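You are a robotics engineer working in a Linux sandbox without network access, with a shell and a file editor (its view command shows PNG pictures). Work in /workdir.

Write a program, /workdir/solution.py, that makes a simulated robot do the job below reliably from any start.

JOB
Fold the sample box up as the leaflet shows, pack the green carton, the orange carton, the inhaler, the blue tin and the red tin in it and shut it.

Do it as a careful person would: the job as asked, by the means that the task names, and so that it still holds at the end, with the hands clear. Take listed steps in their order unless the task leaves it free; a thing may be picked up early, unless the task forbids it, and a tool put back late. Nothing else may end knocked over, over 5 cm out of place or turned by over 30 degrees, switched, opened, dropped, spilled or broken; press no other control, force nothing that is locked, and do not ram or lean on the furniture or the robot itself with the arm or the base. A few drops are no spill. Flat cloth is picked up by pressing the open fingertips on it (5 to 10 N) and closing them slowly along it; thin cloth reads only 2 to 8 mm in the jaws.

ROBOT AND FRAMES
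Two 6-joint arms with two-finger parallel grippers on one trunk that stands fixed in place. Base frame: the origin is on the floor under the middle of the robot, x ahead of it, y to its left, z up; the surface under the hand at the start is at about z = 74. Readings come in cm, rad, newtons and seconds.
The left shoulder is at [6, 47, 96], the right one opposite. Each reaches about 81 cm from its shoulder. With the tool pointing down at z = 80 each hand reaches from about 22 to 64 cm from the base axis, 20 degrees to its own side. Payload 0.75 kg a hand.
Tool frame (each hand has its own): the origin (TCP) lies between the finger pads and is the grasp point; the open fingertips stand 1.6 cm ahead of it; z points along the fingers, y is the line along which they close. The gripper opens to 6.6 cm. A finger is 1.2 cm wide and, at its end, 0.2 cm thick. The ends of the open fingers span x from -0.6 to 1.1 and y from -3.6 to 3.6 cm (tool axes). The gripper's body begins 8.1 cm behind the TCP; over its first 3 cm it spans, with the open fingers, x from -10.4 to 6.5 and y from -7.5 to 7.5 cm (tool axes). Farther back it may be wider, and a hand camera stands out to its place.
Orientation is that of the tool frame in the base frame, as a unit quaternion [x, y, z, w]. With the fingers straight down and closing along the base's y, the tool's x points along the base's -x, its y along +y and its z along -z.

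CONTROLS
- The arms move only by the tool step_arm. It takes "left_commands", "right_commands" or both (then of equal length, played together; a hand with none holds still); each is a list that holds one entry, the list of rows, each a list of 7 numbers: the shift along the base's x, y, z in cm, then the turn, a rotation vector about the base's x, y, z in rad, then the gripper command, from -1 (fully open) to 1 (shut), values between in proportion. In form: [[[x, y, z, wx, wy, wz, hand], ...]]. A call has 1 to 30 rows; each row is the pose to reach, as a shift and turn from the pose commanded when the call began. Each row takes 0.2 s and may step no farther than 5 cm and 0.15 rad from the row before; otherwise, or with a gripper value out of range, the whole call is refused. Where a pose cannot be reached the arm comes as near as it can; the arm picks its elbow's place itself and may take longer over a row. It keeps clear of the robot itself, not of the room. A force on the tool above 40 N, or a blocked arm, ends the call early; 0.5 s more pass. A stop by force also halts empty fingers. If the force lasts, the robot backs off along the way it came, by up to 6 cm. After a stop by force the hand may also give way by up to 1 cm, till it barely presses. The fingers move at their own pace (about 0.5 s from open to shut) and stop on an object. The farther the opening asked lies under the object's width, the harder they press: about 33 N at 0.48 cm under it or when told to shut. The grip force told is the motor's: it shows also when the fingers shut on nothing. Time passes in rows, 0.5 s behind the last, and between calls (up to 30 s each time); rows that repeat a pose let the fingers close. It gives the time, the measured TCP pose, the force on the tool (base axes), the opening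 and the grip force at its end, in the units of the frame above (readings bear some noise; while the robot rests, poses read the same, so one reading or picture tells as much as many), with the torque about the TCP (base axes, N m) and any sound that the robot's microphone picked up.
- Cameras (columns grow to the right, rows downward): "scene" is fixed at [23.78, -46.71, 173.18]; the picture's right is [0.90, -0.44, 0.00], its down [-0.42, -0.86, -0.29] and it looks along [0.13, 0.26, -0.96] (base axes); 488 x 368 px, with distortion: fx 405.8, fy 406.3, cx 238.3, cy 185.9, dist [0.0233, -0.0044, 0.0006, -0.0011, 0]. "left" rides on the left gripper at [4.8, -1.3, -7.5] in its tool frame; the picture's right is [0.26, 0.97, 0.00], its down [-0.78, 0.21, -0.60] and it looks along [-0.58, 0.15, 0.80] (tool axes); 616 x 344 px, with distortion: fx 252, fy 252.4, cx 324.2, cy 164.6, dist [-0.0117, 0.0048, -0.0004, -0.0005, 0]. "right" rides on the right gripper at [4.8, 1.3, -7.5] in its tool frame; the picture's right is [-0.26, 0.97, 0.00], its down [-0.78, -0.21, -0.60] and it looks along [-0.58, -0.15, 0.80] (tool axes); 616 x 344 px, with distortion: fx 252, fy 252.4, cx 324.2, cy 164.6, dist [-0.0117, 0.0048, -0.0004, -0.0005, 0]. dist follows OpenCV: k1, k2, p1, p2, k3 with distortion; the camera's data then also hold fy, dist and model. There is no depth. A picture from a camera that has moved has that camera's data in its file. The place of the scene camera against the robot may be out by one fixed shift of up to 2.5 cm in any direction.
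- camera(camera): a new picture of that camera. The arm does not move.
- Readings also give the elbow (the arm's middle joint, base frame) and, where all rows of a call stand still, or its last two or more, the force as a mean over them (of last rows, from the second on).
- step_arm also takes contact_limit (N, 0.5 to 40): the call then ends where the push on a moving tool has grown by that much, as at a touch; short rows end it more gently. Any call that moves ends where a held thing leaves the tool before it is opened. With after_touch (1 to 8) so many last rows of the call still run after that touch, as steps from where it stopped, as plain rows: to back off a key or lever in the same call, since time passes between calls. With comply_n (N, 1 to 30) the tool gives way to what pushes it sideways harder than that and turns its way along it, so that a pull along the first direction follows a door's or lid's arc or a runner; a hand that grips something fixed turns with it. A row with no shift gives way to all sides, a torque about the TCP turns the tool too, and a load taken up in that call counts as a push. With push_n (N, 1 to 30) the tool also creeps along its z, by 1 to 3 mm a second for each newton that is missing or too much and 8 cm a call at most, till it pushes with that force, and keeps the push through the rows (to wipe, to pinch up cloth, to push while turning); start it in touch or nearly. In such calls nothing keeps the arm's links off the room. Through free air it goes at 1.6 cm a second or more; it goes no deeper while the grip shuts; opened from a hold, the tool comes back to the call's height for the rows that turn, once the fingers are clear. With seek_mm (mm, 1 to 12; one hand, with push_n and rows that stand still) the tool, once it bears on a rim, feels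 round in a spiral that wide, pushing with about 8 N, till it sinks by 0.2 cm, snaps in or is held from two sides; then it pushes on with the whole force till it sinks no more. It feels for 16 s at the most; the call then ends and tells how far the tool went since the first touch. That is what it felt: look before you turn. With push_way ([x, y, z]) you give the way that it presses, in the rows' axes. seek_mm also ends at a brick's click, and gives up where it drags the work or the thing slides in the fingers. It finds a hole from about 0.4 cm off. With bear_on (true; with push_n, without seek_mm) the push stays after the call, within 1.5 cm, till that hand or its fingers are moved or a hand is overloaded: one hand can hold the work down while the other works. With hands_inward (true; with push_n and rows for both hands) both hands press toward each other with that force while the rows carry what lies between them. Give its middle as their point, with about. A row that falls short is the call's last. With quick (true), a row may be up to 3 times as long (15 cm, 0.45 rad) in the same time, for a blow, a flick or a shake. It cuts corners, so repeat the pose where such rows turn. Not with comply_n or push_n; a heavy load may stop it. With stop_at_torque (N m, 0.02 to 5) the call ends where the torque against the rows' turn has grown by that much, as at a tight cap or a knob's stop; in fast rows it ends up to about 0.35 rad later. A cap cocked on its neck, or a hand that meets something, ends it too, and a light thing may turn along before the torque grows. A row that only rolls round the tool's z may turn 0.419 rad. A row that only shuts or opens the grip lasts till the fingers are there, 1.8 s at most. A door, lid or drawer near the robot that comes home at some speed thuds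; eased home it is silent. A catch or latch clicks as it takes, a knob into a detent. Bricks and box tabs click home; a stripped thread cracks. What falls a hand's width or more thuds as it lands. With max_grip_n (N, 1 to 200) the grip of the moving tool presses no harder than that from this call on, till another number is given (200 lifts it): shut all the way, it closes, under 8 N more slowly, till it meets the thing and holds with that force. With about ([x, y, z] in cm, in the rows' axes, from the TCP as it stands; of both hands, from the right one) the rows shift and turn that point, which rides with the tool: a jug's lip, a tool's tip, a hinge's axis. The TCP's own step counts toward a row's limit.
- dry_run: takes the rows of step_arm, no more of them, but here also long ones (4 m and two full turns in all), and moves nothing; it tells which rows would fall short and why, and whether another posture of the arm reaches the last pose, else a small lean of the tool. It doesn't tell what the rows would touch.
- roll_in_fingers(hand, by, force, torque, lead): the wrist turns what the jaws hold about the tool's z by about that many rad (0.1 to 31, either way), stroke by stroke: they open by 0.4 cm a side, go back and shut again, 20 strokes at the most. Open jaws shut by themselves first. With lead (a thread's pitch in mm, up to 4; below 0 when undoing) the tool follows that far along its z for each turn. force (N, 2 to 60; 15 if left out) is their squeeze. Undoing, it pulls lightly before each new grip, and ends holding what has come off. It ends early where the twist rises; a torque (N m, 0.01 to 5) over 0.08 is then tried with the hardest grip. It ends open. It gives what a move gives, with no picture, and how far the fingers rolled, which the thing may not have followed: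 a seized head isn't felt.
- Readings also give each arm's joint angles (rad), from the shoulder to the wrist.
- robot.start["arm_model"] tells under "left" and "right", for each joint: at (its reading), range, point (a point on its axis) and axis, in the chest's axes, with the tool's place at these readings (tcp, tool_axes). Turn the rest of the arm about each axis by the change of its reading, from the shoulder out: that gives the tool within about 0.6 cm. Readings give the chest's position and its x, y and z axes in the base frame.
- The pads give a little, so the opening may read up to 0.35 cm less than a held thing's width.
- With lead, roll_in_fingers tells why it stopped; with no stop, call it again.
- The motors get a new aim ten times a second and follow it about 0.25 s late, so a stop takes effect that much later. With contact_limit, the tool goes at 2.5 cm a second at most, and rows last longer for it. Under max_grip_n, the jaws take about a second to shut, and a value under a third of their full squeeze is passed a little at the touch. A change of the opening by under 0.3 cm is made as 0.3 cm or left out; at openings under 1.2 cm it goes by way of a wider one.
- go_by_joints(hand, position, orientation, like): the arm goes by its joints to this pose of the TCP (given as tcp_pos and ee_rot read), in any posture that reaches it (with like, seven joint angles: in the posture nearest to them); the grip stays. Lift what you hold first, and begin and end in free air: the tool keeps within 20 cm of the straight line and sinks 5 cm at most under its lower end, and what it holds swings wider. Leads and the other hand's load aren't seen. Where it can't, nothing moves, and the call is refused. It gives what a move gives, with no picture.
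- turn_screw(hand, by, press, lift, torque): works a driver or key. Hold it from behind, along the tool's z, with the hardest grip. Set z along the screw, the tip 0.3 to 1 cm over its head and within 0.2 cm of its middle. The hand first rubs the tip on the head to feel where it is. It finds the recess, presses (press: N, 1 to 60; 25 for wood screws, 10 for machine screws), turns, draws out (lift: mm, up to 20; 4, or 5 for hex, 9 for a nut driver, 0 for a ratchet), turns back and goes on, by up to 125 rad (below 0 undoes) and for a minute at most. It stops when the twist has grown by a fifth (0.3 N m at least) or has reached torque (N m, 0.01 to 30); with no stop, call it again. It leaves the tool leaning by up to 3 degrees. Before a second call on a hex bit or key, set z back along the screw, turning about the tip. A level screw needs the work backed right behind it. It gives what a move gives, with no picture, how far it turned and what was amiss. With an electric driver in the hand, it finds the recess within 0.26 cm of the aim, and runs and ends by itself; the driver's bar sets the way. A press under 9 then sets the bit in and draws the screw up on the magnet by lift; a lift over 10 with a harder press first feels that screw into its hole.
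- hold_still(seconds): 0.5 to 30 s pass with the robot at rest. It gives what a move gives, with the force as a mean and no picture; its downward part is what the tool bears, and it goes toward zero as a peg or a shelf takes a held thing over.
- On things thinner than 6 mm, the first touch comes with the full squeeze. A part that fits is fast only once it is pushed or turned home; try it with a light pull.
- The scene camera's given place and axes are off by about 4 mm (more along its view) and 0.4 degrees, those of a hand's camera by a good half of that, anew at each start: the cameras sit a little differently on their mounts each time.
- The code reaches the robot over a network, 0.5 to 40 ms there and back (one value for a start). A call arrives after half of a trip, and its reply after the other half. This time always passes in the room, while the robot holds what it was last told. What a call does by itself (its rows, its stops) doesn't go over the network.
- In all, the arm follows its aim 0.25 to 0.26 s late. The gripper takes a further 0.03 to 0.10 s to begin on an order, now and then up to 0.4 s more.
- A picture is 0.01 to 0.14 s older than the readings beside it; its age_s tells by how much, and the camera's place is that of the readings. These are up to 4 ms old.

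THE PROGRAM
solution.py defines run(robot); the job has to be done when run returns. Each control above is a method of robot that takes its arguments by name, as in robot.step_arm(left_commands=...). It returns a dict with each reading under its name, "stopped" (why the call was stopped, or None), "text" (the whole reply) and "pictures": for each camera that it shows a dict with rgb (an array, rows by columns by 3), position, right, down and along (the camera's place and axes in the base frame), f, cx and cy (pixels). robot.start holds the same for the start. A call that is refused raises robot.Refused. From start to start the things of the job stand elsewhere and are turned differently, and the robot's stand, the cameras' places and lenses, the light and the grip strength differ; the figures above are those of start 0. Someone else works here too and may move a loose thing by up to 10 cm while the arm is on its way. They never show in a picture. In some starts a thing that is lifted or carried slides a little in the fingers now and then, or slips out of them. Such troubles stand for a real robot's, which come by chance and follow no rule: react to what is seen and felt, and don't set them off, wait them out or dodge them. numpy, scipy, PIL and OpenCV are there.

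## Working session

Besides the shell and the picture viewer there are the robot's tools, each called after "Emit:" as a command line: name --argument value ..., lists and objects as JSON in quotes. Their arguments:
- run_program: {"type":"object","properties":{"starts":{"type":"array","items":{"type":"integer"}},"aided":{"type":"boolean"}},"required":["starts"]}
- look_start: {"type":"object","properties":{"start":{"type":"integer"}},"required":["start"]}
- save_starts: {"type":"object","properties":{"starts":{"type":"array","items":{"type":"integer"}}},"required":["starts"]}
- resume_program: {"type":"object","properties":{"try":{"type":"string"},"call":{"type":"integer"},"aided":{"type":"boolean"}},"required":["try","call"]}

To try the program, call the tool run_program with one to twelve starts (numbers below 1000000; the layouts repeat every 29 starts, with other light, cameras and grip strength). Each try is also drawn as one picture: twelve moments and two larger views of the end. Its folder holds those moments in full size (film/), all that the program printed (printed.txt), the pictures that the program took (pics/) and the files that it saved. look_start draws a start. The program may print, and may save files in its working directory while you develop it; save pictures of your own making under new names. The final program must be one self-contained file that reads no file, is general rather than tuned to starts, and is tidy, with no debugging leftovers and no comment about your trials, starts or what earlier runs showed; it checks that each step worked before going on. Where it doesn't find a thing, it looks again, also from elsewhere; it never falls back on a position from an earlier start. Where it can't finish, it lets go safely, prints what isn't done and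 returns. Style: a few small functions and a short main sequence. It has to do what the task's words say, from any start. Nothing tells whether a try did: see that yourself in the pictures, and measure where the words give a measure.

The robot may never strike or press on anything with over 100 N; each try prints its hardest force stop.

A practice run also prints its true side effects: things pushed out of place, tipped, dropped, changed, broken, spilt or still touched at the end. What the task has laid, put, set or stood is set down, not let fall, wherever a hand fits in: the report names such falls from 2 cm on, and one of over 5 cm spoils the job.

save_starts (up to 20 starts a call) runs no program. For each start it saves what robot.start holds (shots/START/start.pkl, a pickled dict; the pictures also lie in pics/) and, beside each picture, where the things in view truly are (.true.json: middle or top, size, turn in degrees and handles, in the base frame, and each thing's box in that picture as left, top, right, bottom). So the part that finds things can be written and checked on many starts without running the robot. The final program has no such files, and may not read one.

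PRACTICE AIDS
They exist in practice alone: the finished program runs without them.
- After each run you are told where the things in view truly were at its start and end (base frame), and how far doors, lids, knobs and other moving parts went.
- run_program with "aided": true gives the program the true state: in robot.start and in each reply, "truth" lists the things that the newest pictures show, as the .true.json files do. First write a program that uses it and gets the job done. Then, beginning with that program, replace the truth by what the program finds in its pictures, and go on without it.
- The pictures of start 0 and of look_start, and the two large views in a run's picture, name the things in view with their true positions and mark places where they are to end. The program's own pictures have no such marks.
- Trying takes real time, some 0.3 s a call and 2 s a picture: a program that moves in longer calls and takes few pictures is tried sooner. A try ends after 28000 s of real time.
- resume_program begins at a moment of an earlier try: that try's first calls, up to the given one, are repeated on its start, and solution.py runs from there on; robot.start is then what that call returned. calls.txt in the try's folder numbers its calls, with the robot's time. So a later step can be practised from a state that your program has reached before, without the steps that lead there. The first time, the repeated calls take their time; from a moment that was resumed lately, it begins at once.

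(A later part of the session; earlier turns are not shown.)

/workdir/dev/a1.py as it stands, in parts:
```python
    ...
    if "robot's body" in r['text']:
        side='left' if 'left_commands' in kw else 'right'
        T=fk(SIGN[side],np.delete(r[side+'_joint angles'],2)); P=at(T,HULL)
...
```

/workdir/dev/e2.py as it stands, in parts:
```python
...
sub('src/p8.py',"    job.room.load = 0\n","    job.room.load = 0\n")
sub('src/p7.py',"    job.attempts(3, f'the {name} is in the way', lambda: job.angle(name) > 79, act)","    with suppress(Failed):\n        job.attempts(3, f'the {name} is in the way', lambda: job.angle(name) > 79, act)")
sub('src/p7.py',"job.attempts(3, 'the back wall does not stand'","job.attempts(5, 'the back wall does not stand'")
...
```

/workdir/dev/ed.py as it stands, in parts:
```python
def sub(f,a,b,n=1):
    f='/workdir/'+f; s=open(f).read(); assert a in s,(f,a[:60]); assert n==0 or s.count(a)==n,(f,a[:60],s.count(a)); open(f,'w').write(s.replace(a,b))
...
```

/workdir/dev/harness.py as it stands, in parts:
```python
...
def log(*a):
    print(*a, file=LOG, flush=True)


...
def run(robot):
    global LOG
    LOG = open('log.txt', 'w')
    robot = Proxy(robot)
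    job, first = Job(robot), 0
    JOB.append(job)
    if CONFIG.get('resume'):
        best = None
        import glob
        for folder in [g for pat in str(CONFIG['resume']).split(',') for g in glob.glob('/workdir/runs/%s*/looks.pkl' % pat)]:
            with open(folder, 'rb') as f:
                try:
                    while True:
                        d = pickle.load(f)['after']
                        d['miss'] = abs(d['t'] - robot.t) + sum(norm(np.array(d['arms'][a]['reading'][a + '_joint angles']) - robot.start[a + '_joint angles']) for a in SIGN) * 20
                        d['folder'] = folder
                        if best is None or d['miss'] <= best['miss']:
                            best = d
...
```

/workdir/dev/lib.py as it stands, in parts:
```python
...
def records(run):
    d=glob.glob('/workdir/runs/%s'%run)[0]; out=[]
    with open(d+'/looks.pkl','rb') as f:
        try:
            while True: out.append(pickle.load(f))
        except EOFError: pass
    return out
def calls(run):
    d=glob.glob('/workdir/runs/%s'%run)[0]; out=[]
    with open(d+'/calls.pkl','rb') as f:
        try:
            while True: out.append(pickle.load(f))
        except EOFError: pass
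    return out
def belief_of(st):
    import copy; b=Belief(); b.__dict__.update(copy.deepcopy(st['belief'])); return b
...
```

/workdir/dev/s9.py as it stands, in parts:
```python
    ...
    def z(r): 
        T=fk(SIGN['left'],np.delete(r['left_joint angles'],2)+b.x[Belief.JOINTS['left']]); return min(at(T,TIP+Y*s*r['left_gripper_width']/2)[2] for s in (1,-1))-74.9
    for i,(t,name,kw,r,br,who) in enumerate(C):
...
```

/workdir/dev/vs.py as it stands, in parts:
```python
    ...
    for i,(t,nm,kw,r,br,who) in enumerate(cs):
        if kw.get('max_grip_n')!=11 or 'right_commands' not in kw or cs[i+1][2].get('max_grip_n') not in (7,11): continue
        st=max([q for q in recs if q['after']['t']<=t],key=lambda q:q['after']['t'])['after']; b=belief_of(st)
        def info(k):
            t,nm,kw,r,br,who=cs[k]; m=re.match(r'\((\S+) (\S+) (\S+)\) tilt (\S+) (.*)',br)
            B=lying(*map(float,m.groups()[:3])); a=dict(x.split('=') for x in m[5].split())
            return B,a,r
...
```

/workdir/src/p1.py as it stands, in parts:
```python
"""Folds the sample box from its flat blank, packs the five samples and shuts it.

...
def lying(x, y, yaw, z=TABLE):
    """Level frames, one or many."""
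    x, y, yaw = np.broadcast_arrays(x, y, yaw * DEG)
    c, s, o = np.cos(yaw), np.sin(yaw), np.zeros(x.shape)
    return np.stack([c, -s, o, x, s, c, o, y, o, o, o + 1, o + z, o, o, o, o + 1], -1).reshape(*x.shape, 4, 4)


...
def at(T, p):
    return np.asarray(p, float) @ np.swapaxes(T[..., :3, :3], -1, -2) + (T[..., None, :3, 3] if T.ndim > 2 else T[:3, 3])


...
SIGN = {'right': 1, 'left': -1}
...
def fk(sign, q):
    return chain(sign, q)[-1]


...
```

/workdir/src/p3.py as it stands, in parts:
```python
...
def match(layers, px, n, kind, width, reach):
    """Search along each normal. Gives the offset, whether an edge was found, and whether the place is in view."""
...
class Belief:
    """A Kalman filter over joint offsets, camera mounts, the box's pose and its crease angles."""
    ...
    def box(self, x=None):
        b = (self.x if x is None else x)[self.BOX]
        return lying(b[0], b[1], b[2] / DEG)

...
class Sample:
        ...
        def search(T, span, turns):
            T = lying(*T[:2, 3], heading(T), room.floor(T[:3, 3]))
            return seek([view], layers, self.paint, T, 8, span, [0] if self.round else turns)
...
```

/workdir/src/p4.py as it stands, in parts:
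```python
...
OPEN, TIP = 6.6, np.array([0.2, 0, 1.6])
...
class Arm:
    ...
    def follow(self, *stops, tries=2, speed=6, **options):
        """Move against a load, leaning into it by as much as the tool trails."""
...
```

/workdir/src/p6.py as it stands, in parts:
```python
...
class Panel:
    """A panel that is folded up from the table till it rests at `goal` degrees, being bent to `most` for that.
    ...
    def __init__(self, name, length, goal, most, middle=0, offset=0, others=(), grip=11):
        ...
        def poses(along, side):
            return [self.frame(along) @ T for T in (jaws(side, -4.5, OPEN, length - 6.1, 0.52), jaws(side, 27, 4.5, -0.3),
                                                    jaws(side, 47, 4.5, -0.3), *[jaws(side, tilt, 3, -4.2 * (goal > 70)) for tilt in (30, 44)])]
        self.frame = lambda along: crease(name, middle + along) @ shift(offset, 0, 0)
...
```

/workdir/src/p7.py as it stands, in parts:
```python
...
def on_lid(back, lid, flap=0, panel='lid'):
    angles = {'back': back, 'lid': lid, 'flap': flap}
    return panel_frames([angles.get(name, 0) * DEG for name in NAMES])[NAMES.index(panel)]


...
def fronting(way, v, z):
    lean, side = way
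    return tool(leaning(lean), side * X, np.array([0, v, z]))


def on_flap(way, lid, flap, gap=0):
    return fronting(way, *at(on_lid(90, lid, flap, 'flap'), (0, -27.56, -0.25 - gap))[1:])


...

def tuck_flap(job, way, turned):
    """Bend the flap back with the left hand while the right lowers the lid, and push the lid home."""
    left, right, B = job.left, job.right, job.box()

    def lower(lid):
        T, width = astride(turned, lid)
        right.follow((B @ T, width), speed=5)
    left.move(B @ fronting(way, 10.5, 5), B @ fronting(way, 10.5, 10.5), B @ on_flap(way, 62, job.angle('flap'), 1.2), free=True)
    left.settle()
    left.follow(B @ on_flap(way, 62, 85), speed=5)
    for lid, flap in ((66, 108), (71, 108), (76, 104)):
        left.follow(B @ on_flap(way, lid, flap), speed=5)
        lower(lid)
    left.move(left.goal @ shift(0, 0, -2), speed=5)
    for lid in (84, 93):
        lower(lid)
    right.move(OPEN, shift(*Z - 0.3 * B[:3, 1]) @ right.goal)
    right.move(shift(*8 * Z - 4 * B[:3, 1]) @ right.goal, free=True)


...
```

```bash
cd /workdir/dev; cat > s11.py <<'E'
"""s11.py RUNGLOB : the tuck, call by call"""
from lib import *
for d in sorted(sum([glob.glob('/workdir/runs/%s*'%a) for a in sys.argv[1:]],[])):
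    run=d.split('/')[-1]; recs=records(run); C=calls(run)
    for i,c in enumerate(C):
        if c[5]=='tuck_flap' and 'left_commands' in c[2] and C[i-1][5]=='follow' and 'right_commands' in C[i-1][2] and re.search(r'lid=[56]',c[4]):
            st=max([r for r in recs if r['after']['t']<c[0]],key=lambda r:r['after']['t'])['after']; b=belief_of(st); out=[]; last=None; E=None
            for t,name,kw,r,br,who in C[i:i+18]:
                if who=='let_go' : break
                m=re.match(r'\((\S+) (\S+) (\S+)\) tilt (\S+) (.*)',br); a=dict(x.split('=') for x in m[5].split())
                side='left' if 'left_commands' in kw else 'right'
                T=inv(b.box())@fk(1*SIGN['left'],np.delete(r['left_joint angles'],2)+b.x[Belief.JOINTS['left']]); p=at(T,TIP)
                s='%s%s/%s/%s'%('(%.1f %.1f)'%(p[1],p[2]) if side=='left' else 'R',a.get('back'),a.get('lid'),a.get('flap'))
                if side==last and out and len(out)>1 and 'dup' not in out[-1]: out[-1]=s+' dup'
                else: out.append(s)
                last=side
            tb=st['truth']['sample box']; E=inv(lying(*tb['centre'][:2],tb['yaw']-180))@b.box()
            print(run,'off %.1f'%E[1,3],' '.join(o.replace(' dup','') for o in out[:9]))
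E
python s11.py 090 089
```

```text
089_start41 off -0.2 (7.3 11.8)90/62/49 (6.1 9.5)90/64/72 (5.5 8.2)85/70/94 R85/75/86 (5.7 7.7)86/77/79 R86/77/78 (5.6 7.7)86/78/78 R86/79/70
089_start41 off -0.2 (7.3 11.6)90/63/50 (6.3 9.5)90/66/64 (5.7 8.2)85/74/84 (5.6 8.3)85/74/87 R85/75/80 (5.7 7.7)86/77/83 R86/77/83 (5.6 7.6)86/77/83 R86/77/84
089_start41 off -0.3 (7.2 11.4)89/65/51 (7.2 11.7)89/65/51 (6.0 9.6)88/67/68 (5.6 8.2)85/74/88 R85/75/80 (5.7 7.5)86/77/82 R86/77/82 (5.7 7.5)86/77/82 R86/77/82
089_start42 off 0.2 (7.3 11.1)90/62/60 (6.1 9.5)90/63/79 (5.8 8.2)89/64/99 (5.6 8.2)89/65/102 R87/70/100 (5.8 7.1)88/70/102 R90/70/105 (6.0 6.1)90/70/104 R90/74/106
089_start49 off 0.0 (7.2 11.0)90/64/65 (5.7 8.2)88/68/96 (5.6 8.3)88/68/96 R86/76/85 (5.9 6.9)86/76/95 R87/73/106 (6.0 6.1)88/71/107 R90/74/111 (7.0 7.7)89/74/97
089_start51 off -0.1 (7.1 11.7)90/60/50 (6.1 9.5)89/64/74 (5.4 8.5)85/71/91 R85/73/87 (5.9 7.4)86/78/78 R86/78/78 (5.6 7.4)86/78/78 R86/79/73
089_start51 off -0.1 (7.1 11.5)90/62/53 (6.2 9.3)89/65/70 (5.7 8.4)85/72/84 (5.6 8.3)85/72/88 R85/72/87 (6.1 7.0)86/77/84 R86/77/88 (6.0 5.9)86/76/99 R86/79/100
089_start52 off -0.1 (7.2 10.9)90/65/64 (6.1 9.5)90/65/70 (5.7 8.2)88/68/99 (5.6 8.3)88/68/101 R85/73/99 (5.8 7.1)86/72/105 R89/68/116 (5.9 5.9)89/68/114 R88/75/113
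089_start55 off -0.3 (7.3 11.1)90/62/63 (5.6 8.2)89/64/100 (5.6 8.3)89/64/100 R87/69/98 (6.0 6.9)88/68/98 R90/69/100 (6.0 6.0)90/69/104 R90/73/105 (6.9 7.8)90/73/98
089_start56 off 0.1 (7.1 11.7)90/61/45 (6.2 9.6)90/64/66 (5.7 8.2)85/72/85 (5.6 8.3)85/72/86 R85/72/84 (5.9 7.1)86/77/85 R87/75/86 (6.0 5.7)87/75/105 R88/76/109
089_start57 off 0.1 (7.2 11.6)90/65/49 (7.1 12.0)90/65/49 (6.0 9.6)89/66/67 (5.7 8.1)85/75/83 R86/76/77 (5.7 7.6)86/77/78 R86/77/78 (5.6 7.6)86/78/77 R86/78/73
089_start57 off 0.2 (6.9 11.6)90/63/52 (6.1 9.6)89/66/68 (5.9 8.2)85/75/82 (5.7 8.3)86/76/84 R86/77/62 (5.9 6.9)86/82/62 R86/83/62 (6.3 6.1)87/86/50 R87/86/50
089_start57 off 0.1 (6.8 10.2)87/68/46 (6.2 9.5)86/70/63 (5.9 8.3)85/74/81 (5.6 8.2)85/75/87 R86/76/74 (5.7 7.5)86/79/74 R86/79/74 (6.2 5.9)87/86/54 R87/85/53
090_start59 off -0.6 (7.2 11.3)90/65/56 (6.1 9.6)90/65/62 (5.7 8.1)86/74/86 (5.5 8.2)85/74/90 R86/76/79 (5.4 7.9)86/77/79 R86/77/79 (5.4 7.9)86/78/78
090_start59 off -0.8 (7.3 11.5)89/65/57 (6.1 9.6)88/67/62 (5.5 8.3)85/71/94 R86/75/81 (5.6 7.7)86/77/82 R86/77/82 (5.6 7.6)86/77/82 R86/77/82 (7.8 6.0)89/72/97
090_start59 off -0.7 (7.3 11.2)90/65/57 (7.1 11.7)90/65/57 (7.3 11.3)90/65/57 (6.1 9.4)89/67/61 (5.6 8.3)85/75/89 R86/77/72 (5.8 7.1)86/81/67 R86/82/66 (6.1 6.1)87/86/51
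090_start59 off -0.6 (7.0 9.8)89/66/50 (6.1 9.3)87/69/64 (5.8 8.4)85/73/82 (5.5 8.3)85/73/91 R85/76/83 (5.4 8.3)86/77/83 R86/77/83 (5.5 7.6)86/77/83 R86/77/84
090_start60 off 0.1 (5.7 13.8)86/63/-38 (5.4 13.7)86/62/-40 (5.4 13.8)86/61/-37 (5.9 9.4)85/62/-14 (5.5 8.3)85/62/-14 R85/72/-33 (6.1 7.2)85/74/-28 R85/74/-28 (6.1 5.9)86/78/-32
090_start60 off 0.3 (7.1 10.0)85/67/-11 (6.9 10.2)85/67/-11 (5.4 8.5)84/68/-11 (5.4 8.4)84/68/-11 R86/70/-22 (5.8 6.7)85/72/-14 R86/74/-22 (6.2 5.8)86/76/-19 R86/79/-30
090_start62 off -0.2 (7.3 11.0)90/61/65 (6.1 9.5)90/62/79 (5.6 8.2)87/68/96 R85/74/92 (5.8 7.0)85/74/94 R88/74/98 (6.1 5.8)88/73/99 R90/73/103 (7.0 7.6)90/74/98
090_start64 off -0.3 (7.3 11.3)90/62/58 (5.5 8.2)86/67/101 R85/72/99 (5.8 6.9)86/70/100 R89/71/103 (6.0 6.1)89/71/103 R89/75/102 (7.0 8.1)88/76/95 R88/82/94
090_start65 off -0.2 (7.2 10.8)90/62/68 (6.1 9.4)90/62/84 (5.4 8.1)90/62/113 R90/62/121 (5.7 7.1)90/62/117 R90/66/120 (6.0 6.1)90/66/116 R90/73/116 (7.1 7.7)90/72/98
090_start66 off 0.3 (7.1 11.2)90/64/68 (6.1 9.6)90/64/72 (5.6 8.2)89/67/101 R88/70/101 (5.9 7.0)90/65/104 R90/68/108 (6.0 6.0)90/67/108 R90/73/108 (7.1 7.7)90/72/98
090_start67 off 0.1 (7.1 10.5)90/63/74 (5.7 8.2)88/67/99 (5.6 8.1)88/67/99 R90/66/102 (5.9 7.0)90/65/103 R90/65/108 (5.9 6.3)90/65/111 R91/64/110
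090_start67 off 0.1 (7.1 10.8)89/65/75 (5.8 9.7)89/65/75 (5.7 8.2)87/69/94 R90/65/102 (6.0 6.8)90/65/103 R90/65/108 (5.9 6.3)90/64/110 R91/64/110 (7.0 7.5)91/65/97
090_start67 off 0.1 (7.0 7.5)91/65/97 R91/66/93
090_start67 off -0.0 (7.1 10.6)90/62/75 (5.7 8.3)89/65/99 (5.6 8.3)89/65/102 R90/65/104 (5.9 6.9)90/65/104 R91/65/111 (6.0 6.5)91/65/111 R91/64/111 (6.8 7.3)91/65/101
090_start67 off -0.0 (6.8 7.3)91/65/101 R91/65/99
090_start67 off -0.0 (7.2 10.3)87/68/65 (5.9 9.5)87/68/66 (5.5 8.3)85/71/93 R90/66/99 (6.0 7.0)90/65/102 R91/64/109 (6.0 6.2)91/64/111 R91/64/110 (6.9 7.5)91/65/96
090_start67 off -0.0 (6.9 7.5)91/65/96 R91/81/59 R91/82/59 R86/75/66 (36.3 22.4)58/51/66 R68/39/66 (36.2 22.5)68/40/66 R49/42/66 (36.3 22.2)38/40/67
090_start68 off 0.1 (7.2 10.7)90/61/68 (6.1 9.4)90/62/78 (5.7 8.5)87/67/92 (5.5 8.3)87/67/97 R85/72/96 (5.7 7.2)86/71/98 R89/70/103 (5.9 6.0)90/69/103 R89/77/98
090_start72 off -0.4 (7.1 11.1)90/62/68 (6.1 9.6)90/63/74 (5.7 8.2)89/64/98 (5.5 8.2)89/65/102 R88/68/100 (5.7 6.9)88/67/103 R90/69/107 (6.0 6.1)90/69/104 R90/75/103
090_start82 off -0.0 (7.3 10.9)90/61/69 (6.1 9.4)90/62/84 (5.5 8.4)88/65/106 R86/72/103 (5.9 6.9)88/70/102 R90/71/107 (6.1 5.9)90/70/106 R90/76/105 (6.7 7.9)90/76/98
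090_start83 off -0.4 (7.2 11.3)90/64/60 (6.0 9.6)90/64/71 (5.6 8.3)87/68/95 R85/75/85 (5.9 7.1)85/75/94 R86/78/97 (6.0 6.1)86/78/101 R87/80/105 (7.0 7.7)86/81/93
```

```bash
cd /workdir/dev; grep -h "^LID_PARTS" src_0*/p6.py ../src/p6.py | cut -c1-60; python s11.py 086 | cut -c1-200; for d in ../runs/086* ../runs/089* ../runs/090*; do echo -n "$(basename $d) "; awk '/== crease/{f=1} /== raise/{f=0} f&&/len 4.0/{g=1;printf "%s ", substr($2,1,1)} g&&/^look/{match($0,/flap=[0-9]+/); printf "%s  ", substr($0,RSTART+5,RLENGTH-5); g=0}' $d/log.txt; echo; done
```

```text
LID_PARTS = [Panel('flap', 3.99, 44, 102), Panel('far wing',
LID_PARTS = [Panel('flap', 3.99, 44, 102), Panel('far wing',
LID_PARTS = [Panel('flap', 3.99, 44, 102), Panel('far wing',
LID_PARTS = [Panel('flap', 3.99, 44, 102), Panel('far wing',
LID_PARTS = [Panel('flap', 3.99, 44, 102), Panel('far wing',
LID_PARTS = [Panel('flap', 3.99, 55, 104), Panel('far wing',
086_start0 off -0.0 (7.2 11.1)90/62/64 (6.1 9.5)90/63/76 (5.6 8.2)86/69/94 R86/74/89 (5.8 7.2)86/74/93 R88/75/95 (6.1 6.0)88/75/96 R90/76/99 (7.2 7.6)89/76/97
086_start11 off -0.3 (7.1 12.0)90/62/49 (6.1 9.6)89/65/69 (5.6 8.2)85/74/88 R85/74/86 (6.0 6.8)85/74/91 R86/78/94 (6.2 6.0)86/77/96 R86/81/95 (6.8 7.8)86/81/93
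086_start14 off -0.5 (7.3 11.4)90/62/51 (6.1 9.5)90/63/72 (5.7 8.2)85/73/89 (5.4 8.3)84/70/96 R85/73/96 (5.7 7.1)85/73/100 R86/76/104 (6.1 5.9)86/75/107 R87/76/114
086_start14 off -0.5 (7.1 11.3)90/64/62 (6.0 9.5)90/65/72 (5.8 8.3)85/73/90 (5.6 8.3)85/71/97 R85/71/102 (5.8 7.0)84/70/109 R88/69/116 (6.0 6.1)88/68/115 R86/77/115
086_start17 off 0.5 (7.2 10.9)90/63/68 (6.1 9.5)90/63/72 (5.7 8.3)90/64/100 (5.6 8.3)90/64/103 R89/68/106 (5.8 7.1)90/66/107 R90/69/111 (6.0 6.0)90/68/109 R90/74/106
086_start19 off 0.0 (7.3 11.3)90/63/61 (6.1 9.6)90/63/71 (5.5 8.3)87/67/96 R86/74/88 (5.9 6.9)85/74/93 R88/74/96 (6.0 6.1)88/74/99 R89/76/101 (7.1 7.7)87/77/94
086_start25 off -0.3 (7.3 11.1)90/62/67 (6.0 9.5)90/63/78 (5.6 8.1)89/64/104 R88/69/106 (5.9 7.0)90/67/104 R90/71/107 (5.9 6.1)90/71/109 R90/76/112 (6.9 7.7)90/76/98
086_start3 off -0.1 (7.3 11.9)90/61/50 (6.0 9.5)88/65/71 (5.6 8.2)85/72/90 R85/73/88 (5.8 7.1)85/74/92 R86/77/92 (6.0 6.0)86/77/99 R87/78/104 (6.9 7.6)86/78/92
086_start5 off -0.0 (7.3 10.9)90/63/69 (6.1 9.5)90/63/73 (5.7 8.2)87/68/93 (5.6 8.2)86/69/95 R85/73/92 (5.7 7.2)85/73/96 R88/72/100 (6.0 5.9)89/71/102 R89/75/101
086_start0 s   s 29  s 41  s 65  
086_start11 s 20  s 42  s 50  
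086_start14 s 17  s 35  s 51  
086_start15 s   s 26  s 49  
086_start16 s 25  s 46  
086_start17 s 24  s 41  s 68  
086_start18 s 21  s 33  s 53  
086_start19 s 7  s 40  s 61  
086_start21 s 19  s 39  s 61  
086_start25 s 26  s 44  s 68  
086_start3 s 26  s 50  
086_start5 s 6  s 25  s 44  s 69  
089_start31 s 30  s 61  
089_start41 s 18  s 30  s 50  
089_start42 s 20  s 41  s 61  
089_start43 
089_start49 s 23  s 44  s 66  
089_start50 
089_start51 s 26  s 50  
089_start52 s 21  s 38  s 65  
089_start53 s 22  s 40  s 51  
089_start55 s 18  s 25  s 41  s 64  
089_start56 s 23  s 46  
089_start57 s 26  s 50  
090_start59 s 23  s 43  s 57  
090_start60 s 21  s 38  s 60  
090_start62 s 24  s 43  s 53  s 66  
090_start64 s 30  s 46  s 53  s 59  
090_start65 s 22  s 46  s 69  
090_start66 s   s 26  s 50  s 69  
090_start67 s 24  s 52  s 75  
090_start68 s 20  s 42  s 68  
090_start72 s 19  s 33  s 50  s 68  
090_start79 
090_start82 s 23  s 43  s 70  
090_start83 s 23  s 45  s 60  
```

```bash
cd /workdir/dev; cat > s12.py <<'E'
from lib import *
key=sys.argv[1]
for d in sorted(glob.glob('/workdir/runs/090*')):
    run=d.split('/')[-1]; out=[]; peak=0; on=None; t1=next((float(l.split()[-1]) for l in open(d+'/log.txt') if l.startswith('== raise')),0)
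    for t,name,kw,r,br,who in calls(run):
        if t>t1: break
        m=re.search(r' %s=(-?\d+)'%key,br); a=int(m[1]) if m else 0
        if a>peak: peak,w,on=a,r['right_gripper_width'],who
        if who=='travel' and peak>a+8: out.append('%d(w%.1f)>%d'%(peak,w,a)); peak=0
    print(run,' '.join(out))
E
python s12.py flap; python s12.py FW
```

```text
090_start59 82(w3.9)>43 105(w1.9)>57
090_start60 111(w2.1)>60
090_start62 88(w3.8)>43 105(w2.0)>53 118(w1.9)>66
090_start64 83(w2.8)>46 102(w2.0)>53 105(w2.0)>59
090_start65 87(w4.0)>46 126(w1.9)>69
090_start66 97(w3.7)>50 127(w1.9)>69
090_start67 93(w3.9)>52 136(w1.9)>75
090_start68 80(w4.0)>42 122(w2.0)>68
090_start72 68(w4.0)>33 102(w2.0)>50 124(w1.9)>68
090_start79 
090_start82 83(w3.9)>43 126(w1.9)>70
090_start83 85(w3.8)>45 110(w2.1)>60
090_start59 88(w3.9)>50 144(w0.4)>77 168(w2.1)>96
090_start60 128(w0.3)>69 172(w1.3)>99
090_start62 100(w4.0)>33 132(w0.3)>69 168(w1.6)>96
090_start64 80(w4.7)>40 133(w0.2)>73 171(w1.7)>97
090_start65 146(w0.4)>79 171(w2.0)>98
090_start66 71(w4.9)>36 117(w1.1)>61 164(w1.4)>94
090_start67 69(w4.9)>33 156(w0.7)>84 172(w2.0)>99
090_start68 129(w0.3)>67 172(w1.3)>98
090_start72 108(w3.6)>59 161(w1.2)>92
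090_start79 
090_start82 107(w3.6)>58 134(w2.4)>68 172(w1.4)>98
090_start83 145(w0.4)>79 171(w1.9)>98
```

```bash
cd /workdir/dev; python - <<'E'
from ed import *
sub('src/p6.py',"Panel('flap', 3.99, 55, 104)","Panel('flap', 3.99, 65, 132)")
sub('src/p6.py',"-4.2 * (goal > 70)","-4.2 * (goal > 60)")
sub('src/p7.py','''def on_flap(way, lid, flap, gap=0):
    return fronting(way, *at(on_lid(90, lid, flap, 'flap'), (0, -27.56, -0.25 - gap))[1:])''','''def on_flap(way, lid, flap, gap=0):
    lever = np.interp(lid, (65, 74), (2.85, 2.2))
    return fronting(way, *at(on_lid(90, lid, flap, 'flap'), (0, -25.36 - lever, -0.25 - gap))[1:])''')
sub('src/p7.py','''    left.follow(B @ on_flap(way, 62, 85), speed=5)
    for lid, flap in ((66, 108), (71, 108), (76, 104)):''','''    left.follow(B @ on_flap(way, 62, 88), speed=5)
    for lid, flap in ((65, 111), (71, 109), (76, 104)):''')
E
python cl.py 090_start79 617 712
```

```text
617.1 l travel n17  (1.0 11.2 15.4) (1.0 15.9 10.7) w6.60 g0 F(1 -1 3) [33.7 -9.6 10.4 t0] front=45 top=64 FS=80 FFE=77 FBE=69 FW=1 NS=78 NFE=75 NBE=65 NW=1 
620.5 r travel n10  (1.6 -7.8 6.8) (-1.4 -7.8 6.9) w3.00 g0 F(2 1 3) [33.7 -9.6 10.4 t0]  
621.3 r settle n1  (1.5 -7.7 6.9) (-1.5 -7.6 6.9) w3.00 g0 F(4 1 -5) [33.7 -9.6 10.4 t0]  
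622.6 r land n4  (1.4 -2.9 1.1) (-1.6 -3.0 1.1) w3.00 g0 F(-5 -3 3) [33.7 -9.6 10.4 t0]  
624.1 r press n5 push=4 (1.4 -3.1 0.8) (-1.6 -3.1 0.8) w3.00 g0 F(2 1 6) [33.7 -9.6 10.4 t0]  
625.0 r press n2  (1.4 -3.1 0.8) (-1.6 -3.1 0.8) w3.00 g0 F(1 2 15) [33.7 -9.6 10.4 t0]  
626.5 r press n5 push=15 bear=True (1.4 -3.1 0.8) (-1.6 -3.1 0.8) w3.00 g0 F(-1 1 19) [33.7 -9.6 10.4 t0]  
628.5 l travel n7  (-0.1 9.1 9.6) (-0.1 14.0 5.2) w6.60 g0 F(1 -1 3) [33.7 -9.6 10.4 t0]  
629.2 l settle n1  (0.0 9.2 9.4) (0.0 14.2 5.1) w6.60 g0 F(3 -6 -6) [33.7 -9.6 10.4 t0]  
629.9 l settle n1  (-0.2 9.1 9.9) (-0.2 14.0 5.5) w6.60 g0 F(3 -6 -5) [33.7 -9.6 10.4 t0]  
631.4 l follow n5  (0.0 5.9 6.0) (0.0 10.8 1.5) w6.60 g0 F(-2 7 5) [33.7 -9.6 10.4 t0]  
632.1 l follow n1  (0.1 5.7 6.1) (0.0 10.6 1.7) w6.60 g0 F(-2 7 3) [33.7 -9.6 10.4 t0]  
633.5 l follow n4  (0.2 3.7 7.9) (0.1 8.6 3.4) w6.60 g0 F(-5 11 4) [33.7 -9.6 10.4 t0] front=75 FFE=85 NS=73 NFE=87 
634.4 l follow n2  (0.2 3.0 8.1) (0.1 7.7 3.5) w6.60 g0 F(-5 12 5) [33.7 -9.7 10.4 t0] front=93 top=58 FFE=108 NS=76 NFE=111 
635.1 l follow n1  (0.2 3.0 8.0) (0.2 7.7 3.4) w6.60 g0 F(-4 12 4) [33.7 -9.7 10.4 t0] front=94 FFE=109 NFE=112 
635.8 l follow n1  (0.2 2.9 8.0) (0.1 7.7 3.4) w6.60 g0 F(-3 13 3) [33.7 -9.7 10.4 t0]  
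637.5 l follow n3  (0.1 3.9 7.4) (-0.0 7.8 3.4) w5.64 g1 F(5 -4 -4) [33.8 -9.8 9.7 t0] front=92 top=60 FFE=106 NS=77 NFE=109 
638.2 l follow n1  (0.2 3.9 7.4) (0.0 7.9 3.3) w5.64 g0 F(4 -2 -5) [33.8 -9.8 9.7 t0] front=91 top=62 NFE=108 
639.0 l follow n1  (0.1 3.9 7.5) (-0.1 7.9 3.4) w5.64 g1 F(2 -3 -7) [33.8 -9.8 9.7 t0] front=90 top=63 FFE=104 NFE=107 
640.4 l follow n4  (0.1 3.1 7.3) (-0.0 7.7 4.1) w5.52 g3 F(-5 17 3) [33.8 -9.8 9.7 t0] front=93 top=62 inner=2 FFE=108 NS=79 NFE=111 
641.5 l follow n3  (-0.0 3.1 7.3) (-0.1 7.6 4.1) w5.52 g3 F(-5 18 8) [33.8 -9.9 9.7 t0] front=94 inner=1 FFE=115 NFE=112 
642.6 l follow n3  (-0.0 3.0 7.2) (-0.1 7.5 4.0) w5.52 g3 F(-3 14 11) [33.9 -9.9 9.7 t0] front=96 FFE=120 NS=78 NFE=127 
643.9 l follow n4  (0.1 2.9 6.6) (0.0 7.5 4.2) w5.20 g2 F(-7 23 15) [34.0 -10.1 9.7 t0] top=60 inner=11 FFE=122 
645.0 l follow n3  (0.2 2.8 6.4) (0.0 7.5 4.0) w5.24 g3 F(-4 18 17) [34.0 -10.1 9.7 t0] top=62 inner=9 FFE=124 NFE=125 
646.1 l follow n3  (0.1 2.8 6.5) (0.0 7.5 4.0) w5.28 g4 F(-1 12 18) [34.1 -10.2 9.7 t0] top=64 inner=8 NFE=126 
647.5 l follow n4  (0.1 2.8 6.2) (0.0 7.5 4.3) w5.04 g3 F(-5 25 25) [34.1 -10.2 9.7 t0] front=95 top=61 inner=14 FFE=125 NS=79 
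648.6 l follow n3  (0.2 2.8 6.1) (0.1 7.5 4.2) w5.08 g3 F(-4 20 28) [34.1 -10.3 9.7 t0] top=63 inner=12 FFE=126 NFE=127 
649.7 l follow n3  (0.1 2.8 6.1) (-0.0 7.5 4.1) w5.08 g4 F(-3 19 28) [34.1 -10.3 9.2 t0] top=64 FFE=127 NS=80 NFE=128 
650.6 l follow n3  (0.1 2.8 6.3) (0.0 7.5 4.5) w5.04 g9 F(2 -5 5) [34.3 -10.4 9.2 t0] top=69 inner=7 FFE=128 STOP
651.9 l follow n4  (0.1 2.9 6.0) (-0.0 7.5 4.4) w4.94 g5 F(-3 17 21) [34.3 -10.4 9.2 t0] top=67 inner=11 NFE=129 
653.0 l follow n3  (-0.0 2.9 6.0) (-0.1 7.6 4.4) w4.94 g5 F(-2 13 24) [34.3 -10.5 9.2 t0] top=68 FFE=129 NS=81 
654.1 l follow n3  (0.1 2.9 6.0) (-0.0 7.5 4.3) w4.96 g6 F(-0 3 25) [34.3 -10.6 9.2 t0] front=94 NFE=130 
655.5 l follow n3  (0.1 2.9 5.9) (-0.0 7.6 4.4) w4.92 g12 F(-4 16 26) [34.3 -10.6 9.2 t0] inner=12 FFE=130 NS=82 
656.6 l follow n3  (0.1 2.9 5.9) (-0.0 7.6 4.4) w4.92 g12 F(-2 10 29) [34.3 -10.6 9.2 t0] top=70 inner=11 
657.7 l follow n3  (0.0 2.9 5.8) (-0.1 7.5 4.3) w4.92 g13 F(0 2 33) [34.4 -10.7 9.2 t0] FFE=131 NFE=131 
663.6 l follow n3  (-0.0 3.1 5.6) (-0.1 7.6 4.3) w4.76 g17 F(-3 15 33) [34.4 -10.7 9.2 t0] front=93 top=72 inner=13 FFE=132 NS=84 NFE=132 
664.7 l follow n3  (0.0 3.1 5.5) (-0.1 7.7 4.2) w4.76 g17 F(-1 8 38) [34.4 -10.8 9.2 t0] top=73 NFE=133 
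665.6 l follow n3  (0.0 3.0 5.7) (-0.1 8.4 4.1) w5.64 g1 F(-0 3 1) [34.5 -11.1 9.2 t0] front=92 top=79 inner=6 NS=85 NFE=132 STOP
667.1 l follow n5  (0.1 3.8 5.4) (-0.0 7.9 4.4) w4.24 g0 F(-4 13 18) [34.5 -11.1 9.2 t0] top=81 inner=7 FFE=127 NS=87 NFE=128 
668.2 l follow n3  (0.0 3.7 5.4) (-0.1 7.8 4.4) w4.24 g1 F(-1 10 19) [34.5 -11.1 9.2 t0] inner=8 FFE=128 NS=88 
669.4 l follow n3  (0.0 3.8 5.1) (-0.1 7.9 4.1) w4.24 g2 F(0 -1 22) [34.5 -11.1 9.2 t0] front=91 top=86 FFE=129 NS=92 NFE=129 
675.3 l follow n3  (0.0 3.8 5.1) (-0.1 7.8 4.2) w4.16 g12 F(-2 12 26) [34.5 -11.1 9.2 t0] FFE=128 
676.4 l follow n3  (0.1 3.7 5.2) (-0.0 7.7 4.2) w4.16 g12 F(-2 7 31) [34.5 -11.1 9.2 t0]  
677.5 l follow n3  (0.1 3.7 5.1) (0.0 7.8 4.2) w4.16 g13 F(1 -3 34) [34.5 -11.1 9.2 t0] NFE=128 
678.4 l follow n2  (0.1 3.2 5.2) (-0.1 8.2 4.1) w5.14 g0 F(3 -11 2) [34.6 -11.2 9.2 t0] front=92 inner=6 FS=91 FFE=124 NFE=126 STOP
679.5 l follow n3  (0.1 3.9 5.0) (-0.1 8.0 4.4) w4.12 g8 F(-4 20 24) [34.6 -11.2 9.2 t0] front=90 top=88 inner=8 FFE=115 NFE=124 
680.2 l follow n1  (0.1 3.9 5.0) (-0.0 8.0 4.5) w4.12 g8 F(-2 11 29) [34.6 -11.2 9.2 t0]  
681.1 l follow n2  (0.2 3.3 5.1) (-0.1 8.3 4.5) w5.08 g0 F(3 -12 4) [34.6 -11.2 9.2 t0] front=91 inner=6 FS=90 FFE=110 NFE=122 STOP
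682.7 l follow n4  (0.2 4.2 5.1) (0.1 7.9 4.8) w3.76 g4 F(4 -11 4) [34.8 -11.5 9.2 t0] inner=7 FFE=99 FBE=68 NFE=120 STOP
684.0 l follow n4  (0.2 4.2 5.0) (0.0 7.9 4.7) w3.76 g4 F(-4 14 33) [34.8 -11.5 9.2 t0] top=87 inner=8 FFE=98 
684.9 l follow n1  (0.2 4.2 5.1) (0.1 8.0 4.8) w3.76 g5 F(-3 10 2) [34.8 -11.5 9.2 t0]  STOP
691.3 l follow n5  (0.2 4.3 5.0) (0.1 7.9 4.7) w3.56 g28 F(1 -2 35) [34.8 -11.5 9.2 t0] front=90 top=86 inner=11 FFE=90 NFE=117 
692.2 l follow n1  (0.2 4.7 5.1) (0.1 8.3 4.8) w3.68 g3 F(-1 3 0) [34.9 -11.9 9.2 t0] front=87 top=91 inner=8 FS=89 FFE=89 NFE=112 STOP
693.5 l follow n4  (0.2 5.3 5.1) (0.1 8.1 4.9) w2.78 g7 F(4 -11 35) [35.0 -12.1 8.6 t0] front=88 FFE=90 
694.3 l follow n1  (0.2 5.4 5.2) (0.1 8.2 5.0) w2.76 g6 F(-2 11 1) [35.0 -12.1 8.6 t0] inner=7 STOP
695.9 l follow n5  (0.2 5.5 5.2) (0.1 8.2 4.9) w2.70 g5 F(-2 12 28) [35.0 -12.2 8.6 t0] top=92 
696.6 l follow n1  (0.2 5.5 5.1) (0.1 8.2 4.8) w2.68 g4 F(4 -11 37) [35.0 -12.2 8.6 t0] NFE=111 
697.4 l follow n1  (0.2 5.6 5.1) (0.1 8.2 4.9) w2.68 g4 F(-2 6 4) [35.0 -12.2 8.6 t0]  STOP
699.2 l follow n13 max_=200 (0.2 5.7 5.2) (0.1 8.9 4.9) w3.26 g0 F(-1 5 1) [35.1 -12.5 9.2 t0] inner=6 NFE=110 STOP
701.1 l follow n13 max_=200 (0.1 8.0 5.4) (0.1 8.0 5.4) w0.02 g1 F(-1 7 2) [35.3 -13.0 8.6 t0] front=80 top=93 inner=2 FFE=89 NFE=89 STOP
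704.3 l follow n13 max_=200 (0.2 7.9 5.3) (0.2 7.9 5.3) w0.00 g0 F(0 -0 37) [35.2 -13.0 8.6 t0] front=79 top=100 inner=-2 FS=90 
705.1 l follow n5  (0.2 8.9 5.6) (0.2 8.9 5.6) w0.00 g0 F(-4 14 1) [35.4 -13.9 8.6 t0] front=66 top=85 inner=1 FS=83 FFE=85 NFE=84 STOP
707.2 l follow n8  (-0.3 13.1 0.8) (-0.3 13.1 0.8) w0.00 g0 F(3 -10 -3) [35.5 -15.2 11.0 t0] front=18 top=83 inner=3 FS=81 FFE=78 NS=78 NFE=79 
708.7 l follow n5  (-0.6 14.2 0.1) (-0.6 14.2 0.1) w0.00 g0 F(-3 15 5) [35.7 -16.1 11.5 t0] front=21 NFE=78 
710.2 l follow n5  (-0.9 14.2 0.4) (-0.9 14.2 0.4) w0.00 g0 F(3 -14 -5) [35.7 -16.1 11.5 t0] top=76 
711.8 l follow n5  (-0.5 14.3 0.6) (-0.5 14.3 0.6) w0.00 g0 F(-4 15 3) [35.8 -16.2 11.5 t0] front=22 top=79 
```

```bash
cd /workdir/dev; grep -h "calib" ../runs/090_start79/log.txt ../runs/086_start21/log.txt ../runs/090_start62/log.txt| cut -c1-300; grep -h -A3 "bear_on" ../runs/090_start62/log.txt | head -5; t=$(grep -B1 -m1 "bear_on" ../runs/090_start62/log.txt | head -1 | cut -d' ' -f2); python cl.py 090_start62 $t $(echo "$t+75"|bc)
```

```text
leaflet (69.6 -18.5 -19.4) board (57.2 18.0 53.0) (37.6 -21.5 -1.3) off (0.9 0.1 0.4) edge 24.0 calib [ 1.69  0.21 -0.45 -3.98 -2.45 -3.4 ] [ 0.01  0.49 -0.53 -3.35  1.64 -5.36]
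leaflet (69.7 -18.4 -19.4) board (57.2 19.0 53.0) (37.5 -21.3 -1.4) off (0.8 0.2 0.3) edge 23.75 calib [ 1.63  0.12 -0.26 -3.92 -2.54 -3.63] [ 0.11  0.42 -0.1  -3.51  1.37 -5.13]
leaflet (57.1 -20.7 9.0) board (38.8 24.0 139.0) (31.8 -12.5 -29.8) off (-0.3 -0.3 -0.4) edge 19.25 calib [ 0.55 -0.01 -0.15 -1.99  1.35 -1.75] [ 0.02 -0.03 -0.11  0.56  0.69  0.86]
> bear_on 
> roll_over 
   ! 620.4 row 3 (left hand): the held thing left the tool < move follow insist
   ! 622.6 row 3 (left hand): the held thing left the tool < move follow insist
--bash: bc: command not found
Traceback (most recent call last):
  File "/workdir/dev/cl.py", line 3, in <module>
    run,t0,t1=sys.argv[1],float(sys.argv[2]),float(sys.argv[3])
                                                   ~~~~~~~~^^^
IndexError: list index out of range
```

```bash
cd /workdir/dev; cat > s13.py <<'E'
"""s13.py RUNGLOB : the roll, step by step"""
from lib import *
for d in sorted(sum([glob.glob('/workdir/runs/%s*'%a) for a in sys.argv[1:]],[])):
    run=d.split('/')[-1]; recs=records(run); C=calls(run)
    i=next((i for i,c in enumerate(C) if c[2].get('bear_on')),None)
    if i is None: continue
    st=max([r for r in recs if r['after']['t']<C[i][0]],key=lambda r:r['after']['t'])['after']; b=belief_of(st); out=[]; marks=[(70,'a'),(88,'b'),(160,'c'),(168,'d'),(178,'e'),(195,'f')]
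    top=0; fmax=0
    for t,name,kw,r,br,who in C[i:i+48]:
        m=re.match(r'\((\S+) (\S+) (\S+)\) tilt (\S+) (.*)',br); a={k:int(v) for k,v in (x.split('=') for x in m[5].split())}
        tot=a.get('front',0)+a.get('top',0)+a.get('inner',0); fmax=max(fmax,norm(r['left_wrist_force']))
        T=inv(b.box())@fk(SIGN['left'],np.delete(r['left_joint angles'],2)+b.x[Belief.JOINTS['left']]); w=r['left_gripper_width']; p=sorted([at(T,TIP+s*Y*w/2) for s in (1,-1)],key=lambda p:p[1])
        key=p[0][2]
        if not out: out.append('f%d t%d S%d/%d E%d/%d'%tuple(a.get(k,0) for k in('front','top','FS','NS','FFE','NFE'))); lev=[7.6,6.7,5.9,4.9]; up=False
        if a.get('front',0)>86 and not up: up=True; out.append('UP(%.1f %.1f) f%d t%d S%d/%d E%d/%d'%(p[1][1],p[1][2],*[a.get(k,0) for k in('front','top','FS','NS','FFE','NFE')]))
        if up and lev and key<lev[0]:
            while lev and key<lev[0]: lev.pop(0)
            out.append('z%.1f f%d V%d S%d/%d E%d/%d'%(key,a.get('front',0),tot,*[a.get(k,0) for k in('FS','NS','FFE','NFE')]))
    print(run[:3],run[9:],' | '.join(out),'F%.0f'%fmax)
E
python s13.py 090 086_start2 086_start17 089_start5
```

```text
086 17 f54 t66 S84/80 E83/82 | UP(7.4 3.7) f89 t66 S84/80 E99/103 | z7.6 f88 V152 S84/81 E94/99 | z5.9 f92 V173 S84/84 E105/106 | z5.8 f91 V173 S84/85 E105/106 | z4.3 f90 V193 S84/92 E96/98 F23
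086 21 f46 t66 S81/77 E78/75 | UP(7.8 3.4) f93 t60 S81/76 E109/112 | z7.2 f94 V157 S81/79 E112/112 | z6.4 f95 V167 S81/78 E119/121 | z5.9 f93 V175 S81/82 E123/124 | z4.9 f92 V190 S81/91 E118/120 F39
086 25 f30 t76 S84/81 E74/70 | UP(7.6 3.5) f87 t64 S78/81 E102/106 | z7.2 f92 V153 S82/81 E104/109 | z6.2 f93 V168 S82/81 E113/114 | z5.5 f92 V179 S83/81 E114/114 | z4.6 f81 V173 S88/81 E89/89 F36
089 51 f46 t67 S76/78 E74/76 | UP(7.4 3.6) f87 t62 S76/75 E105/103 | z6.9 f90 V159 S76/80 E109/108 | z6.0 f92 V170 S76/83 E113/113 | z5.8 f92 V173 S76/84 E114/113 | z4.5 f90 V190 S76/92 E90/103 F32
089 52 f33 t73 S82/81 E74/72 | UP(7.7 3.6) f87 t64 S77/81 E103/106 | z6.9 f92 V157 S79/80 E106/109 | z6.1 f92 V168 S79/82 E107/109 | z4.6 f91 V188 S79/90 E104/105 F22
089 53 f12 t77 S84/82 E68/72 | UP(7.6 3.8) f88 t63 S84/76 E107/106 | z7.6 f91 V151 S84/78 E106/105 | z6.1 f93 V169 S84/82 E115/115 | z5.5 f92 V179 S84/84 E115/116 | z4.3 f70 V182 S84/89 E88/88 F33
089 55 f11 t78 S79/76 E67/73 | UP(7.3 3.6) f90 t59 S79/74 E108/108 | z7.6 f90 V151 S79/74 E108/108 | z6.6 f94 V163 S79/79 E116/116 | z5.8 f93 V177 S79/82 E118/119 | z4.9 f91 V188 S79/89 E115/116 F35
089 56 f46 t64 S82/79 E80/76 | UP(7.1 3.6) f91 t66 S83/79 E102/108 | z6.8 f91 V159 S83/79 E102/108 | z5.5 f84 V177 S88/79 E90/94 | z4.6 f85 V188 S90/79 E89/90 F32
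089 57 f11 t77 S84/80 E65/72 | UP(7.3 3.5) f87 t62 S84/76 E104/103 | z7.4 f92 V155 S84/78 E109/109 | z6.2 f93 V169 S84/82 E115/115 | z5.7 f92 V178 S84/83 E115/116 | z4.4 f70 V182 S84/90 E88/88 F37
090 59 f47 t67 S80/78 E78/76 | UP(7.4 3.6) f88 t60 S78/78 E100/102 | z7.6 f86 V148 S79/78 E98/100 | z6.3 f92 V167 S83/78 E107/109 | z4.0 f89 V197 S84/92 E90/96 F21
090 60 f52 t66 S83/78 E82/79 | UP(7.2 3.8) f87 t66 S82/78 E96/101 | z6.9 f91 V160 S84/78 E100/105 | z5.5 f87 V179 S84/88 E93/99 | z4.7 f86 V188 S84/91 E89/94 F25
090 62 f48 t68 S82/81 E80/79 | UP(7.5 3.7) f87 t65 S82/79 E100/101 | z7.6 f84 V151 S82/80 E94/95 | z5.8 f91 V174 S82/87 E103/103 | z4.3 f89 V192 S82/90 E90/91 F23
090 64 f48 t66 S79/78 E77/77 | UP(6.9 1.0) f88 t83 S89/92 E90/90 | z1.2 f88 V229 S89/92 E90/90 F24
090 65 f46 t66 S77/79 E75/77 | UP(7.5 3.5) f89 t60 S77/76 E106/104 | z7.2 f93 V156 S77/80 E109/108 | z6.2 f93 V172 S77/82 E113/113 | z5.6 f92 V182 S77/84 E113/113 | z4.7 f73 V179 S77/87 E88/88 F31
090 66 f41 t66 S80/81 E76/77 | UP(7.5 3.7) f87 t61 S80/77 E101/100 | z7.5 f88 V149 S80/79 E102/101 | z5.9 f91 V173 S80/85 E104/104 | z5.9 f91 V173 S80/86 E104/105 | z4.3 f87 V193 S80/90 E90/90 F22
090 67 f48 t67 S83/79 E81/78 | UP(7.0 4.2) f91 t64 S83/80 E100/106 | z7.3 f91 V155 S83/80 E100/106 | z6.2 f91 V171 S83/85 E102/107 | z5.9 f91 V175 S83/86 E102/107 | z4.4 f86 V192 S83/91 E89/92 F31
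090 68 f46 t69 S82/78 E80/76 | UP(7.4 3.7) f87 t66 S82/76 E100/106 | z7.5 f85 V149 S82/78 E94/99 | z6.1 f91 V172 S82/84 E102/108 | z4.1 f90 V197 S82/92 E90/96 F23
090 72 f49 t67 S80/79 E79/80 | UP(7.5 3.8) f88 t65 S80/78 E103/103 | z6.9 f92 V158 S80/82 E107/107 | z6.0 f92 V171 S80/84 E109/109 | z4.4 f90 V190 S80/92 E102/104 F23
090 79 f45 t64 S80/78 E77/75 | UP(7.6 3.5) f93 t58 S80/76 E108/111 | z7.4 f92 V152 S80/77 E106/109 | z6.6 f96 V167 S80/78 E122/127 | z5.9 f94 V175 S80/82 E130/130 F39
090 82 f54 t68 S82/82 E82/82 | UP(7.4 3.6) f90 t67 S82/82 E103/102 | z6.9 f91 V159 S82/84 E102/102 | z5.9 f91 V174 S82/84 E102/103 | z4.9 f91 V189 S82/86 E102/102 F28
090 83 f46 t67 S80/78 E78/76 | UP(7.6 3.5) f87 t63 S80/75 E101/104 | z6.9 f92 V158 S80/80 E106/108 | z6.2 f92 V171 S80/82 E106/109 | z4.8 f91 V187 S80/89 E106/107 F29
```

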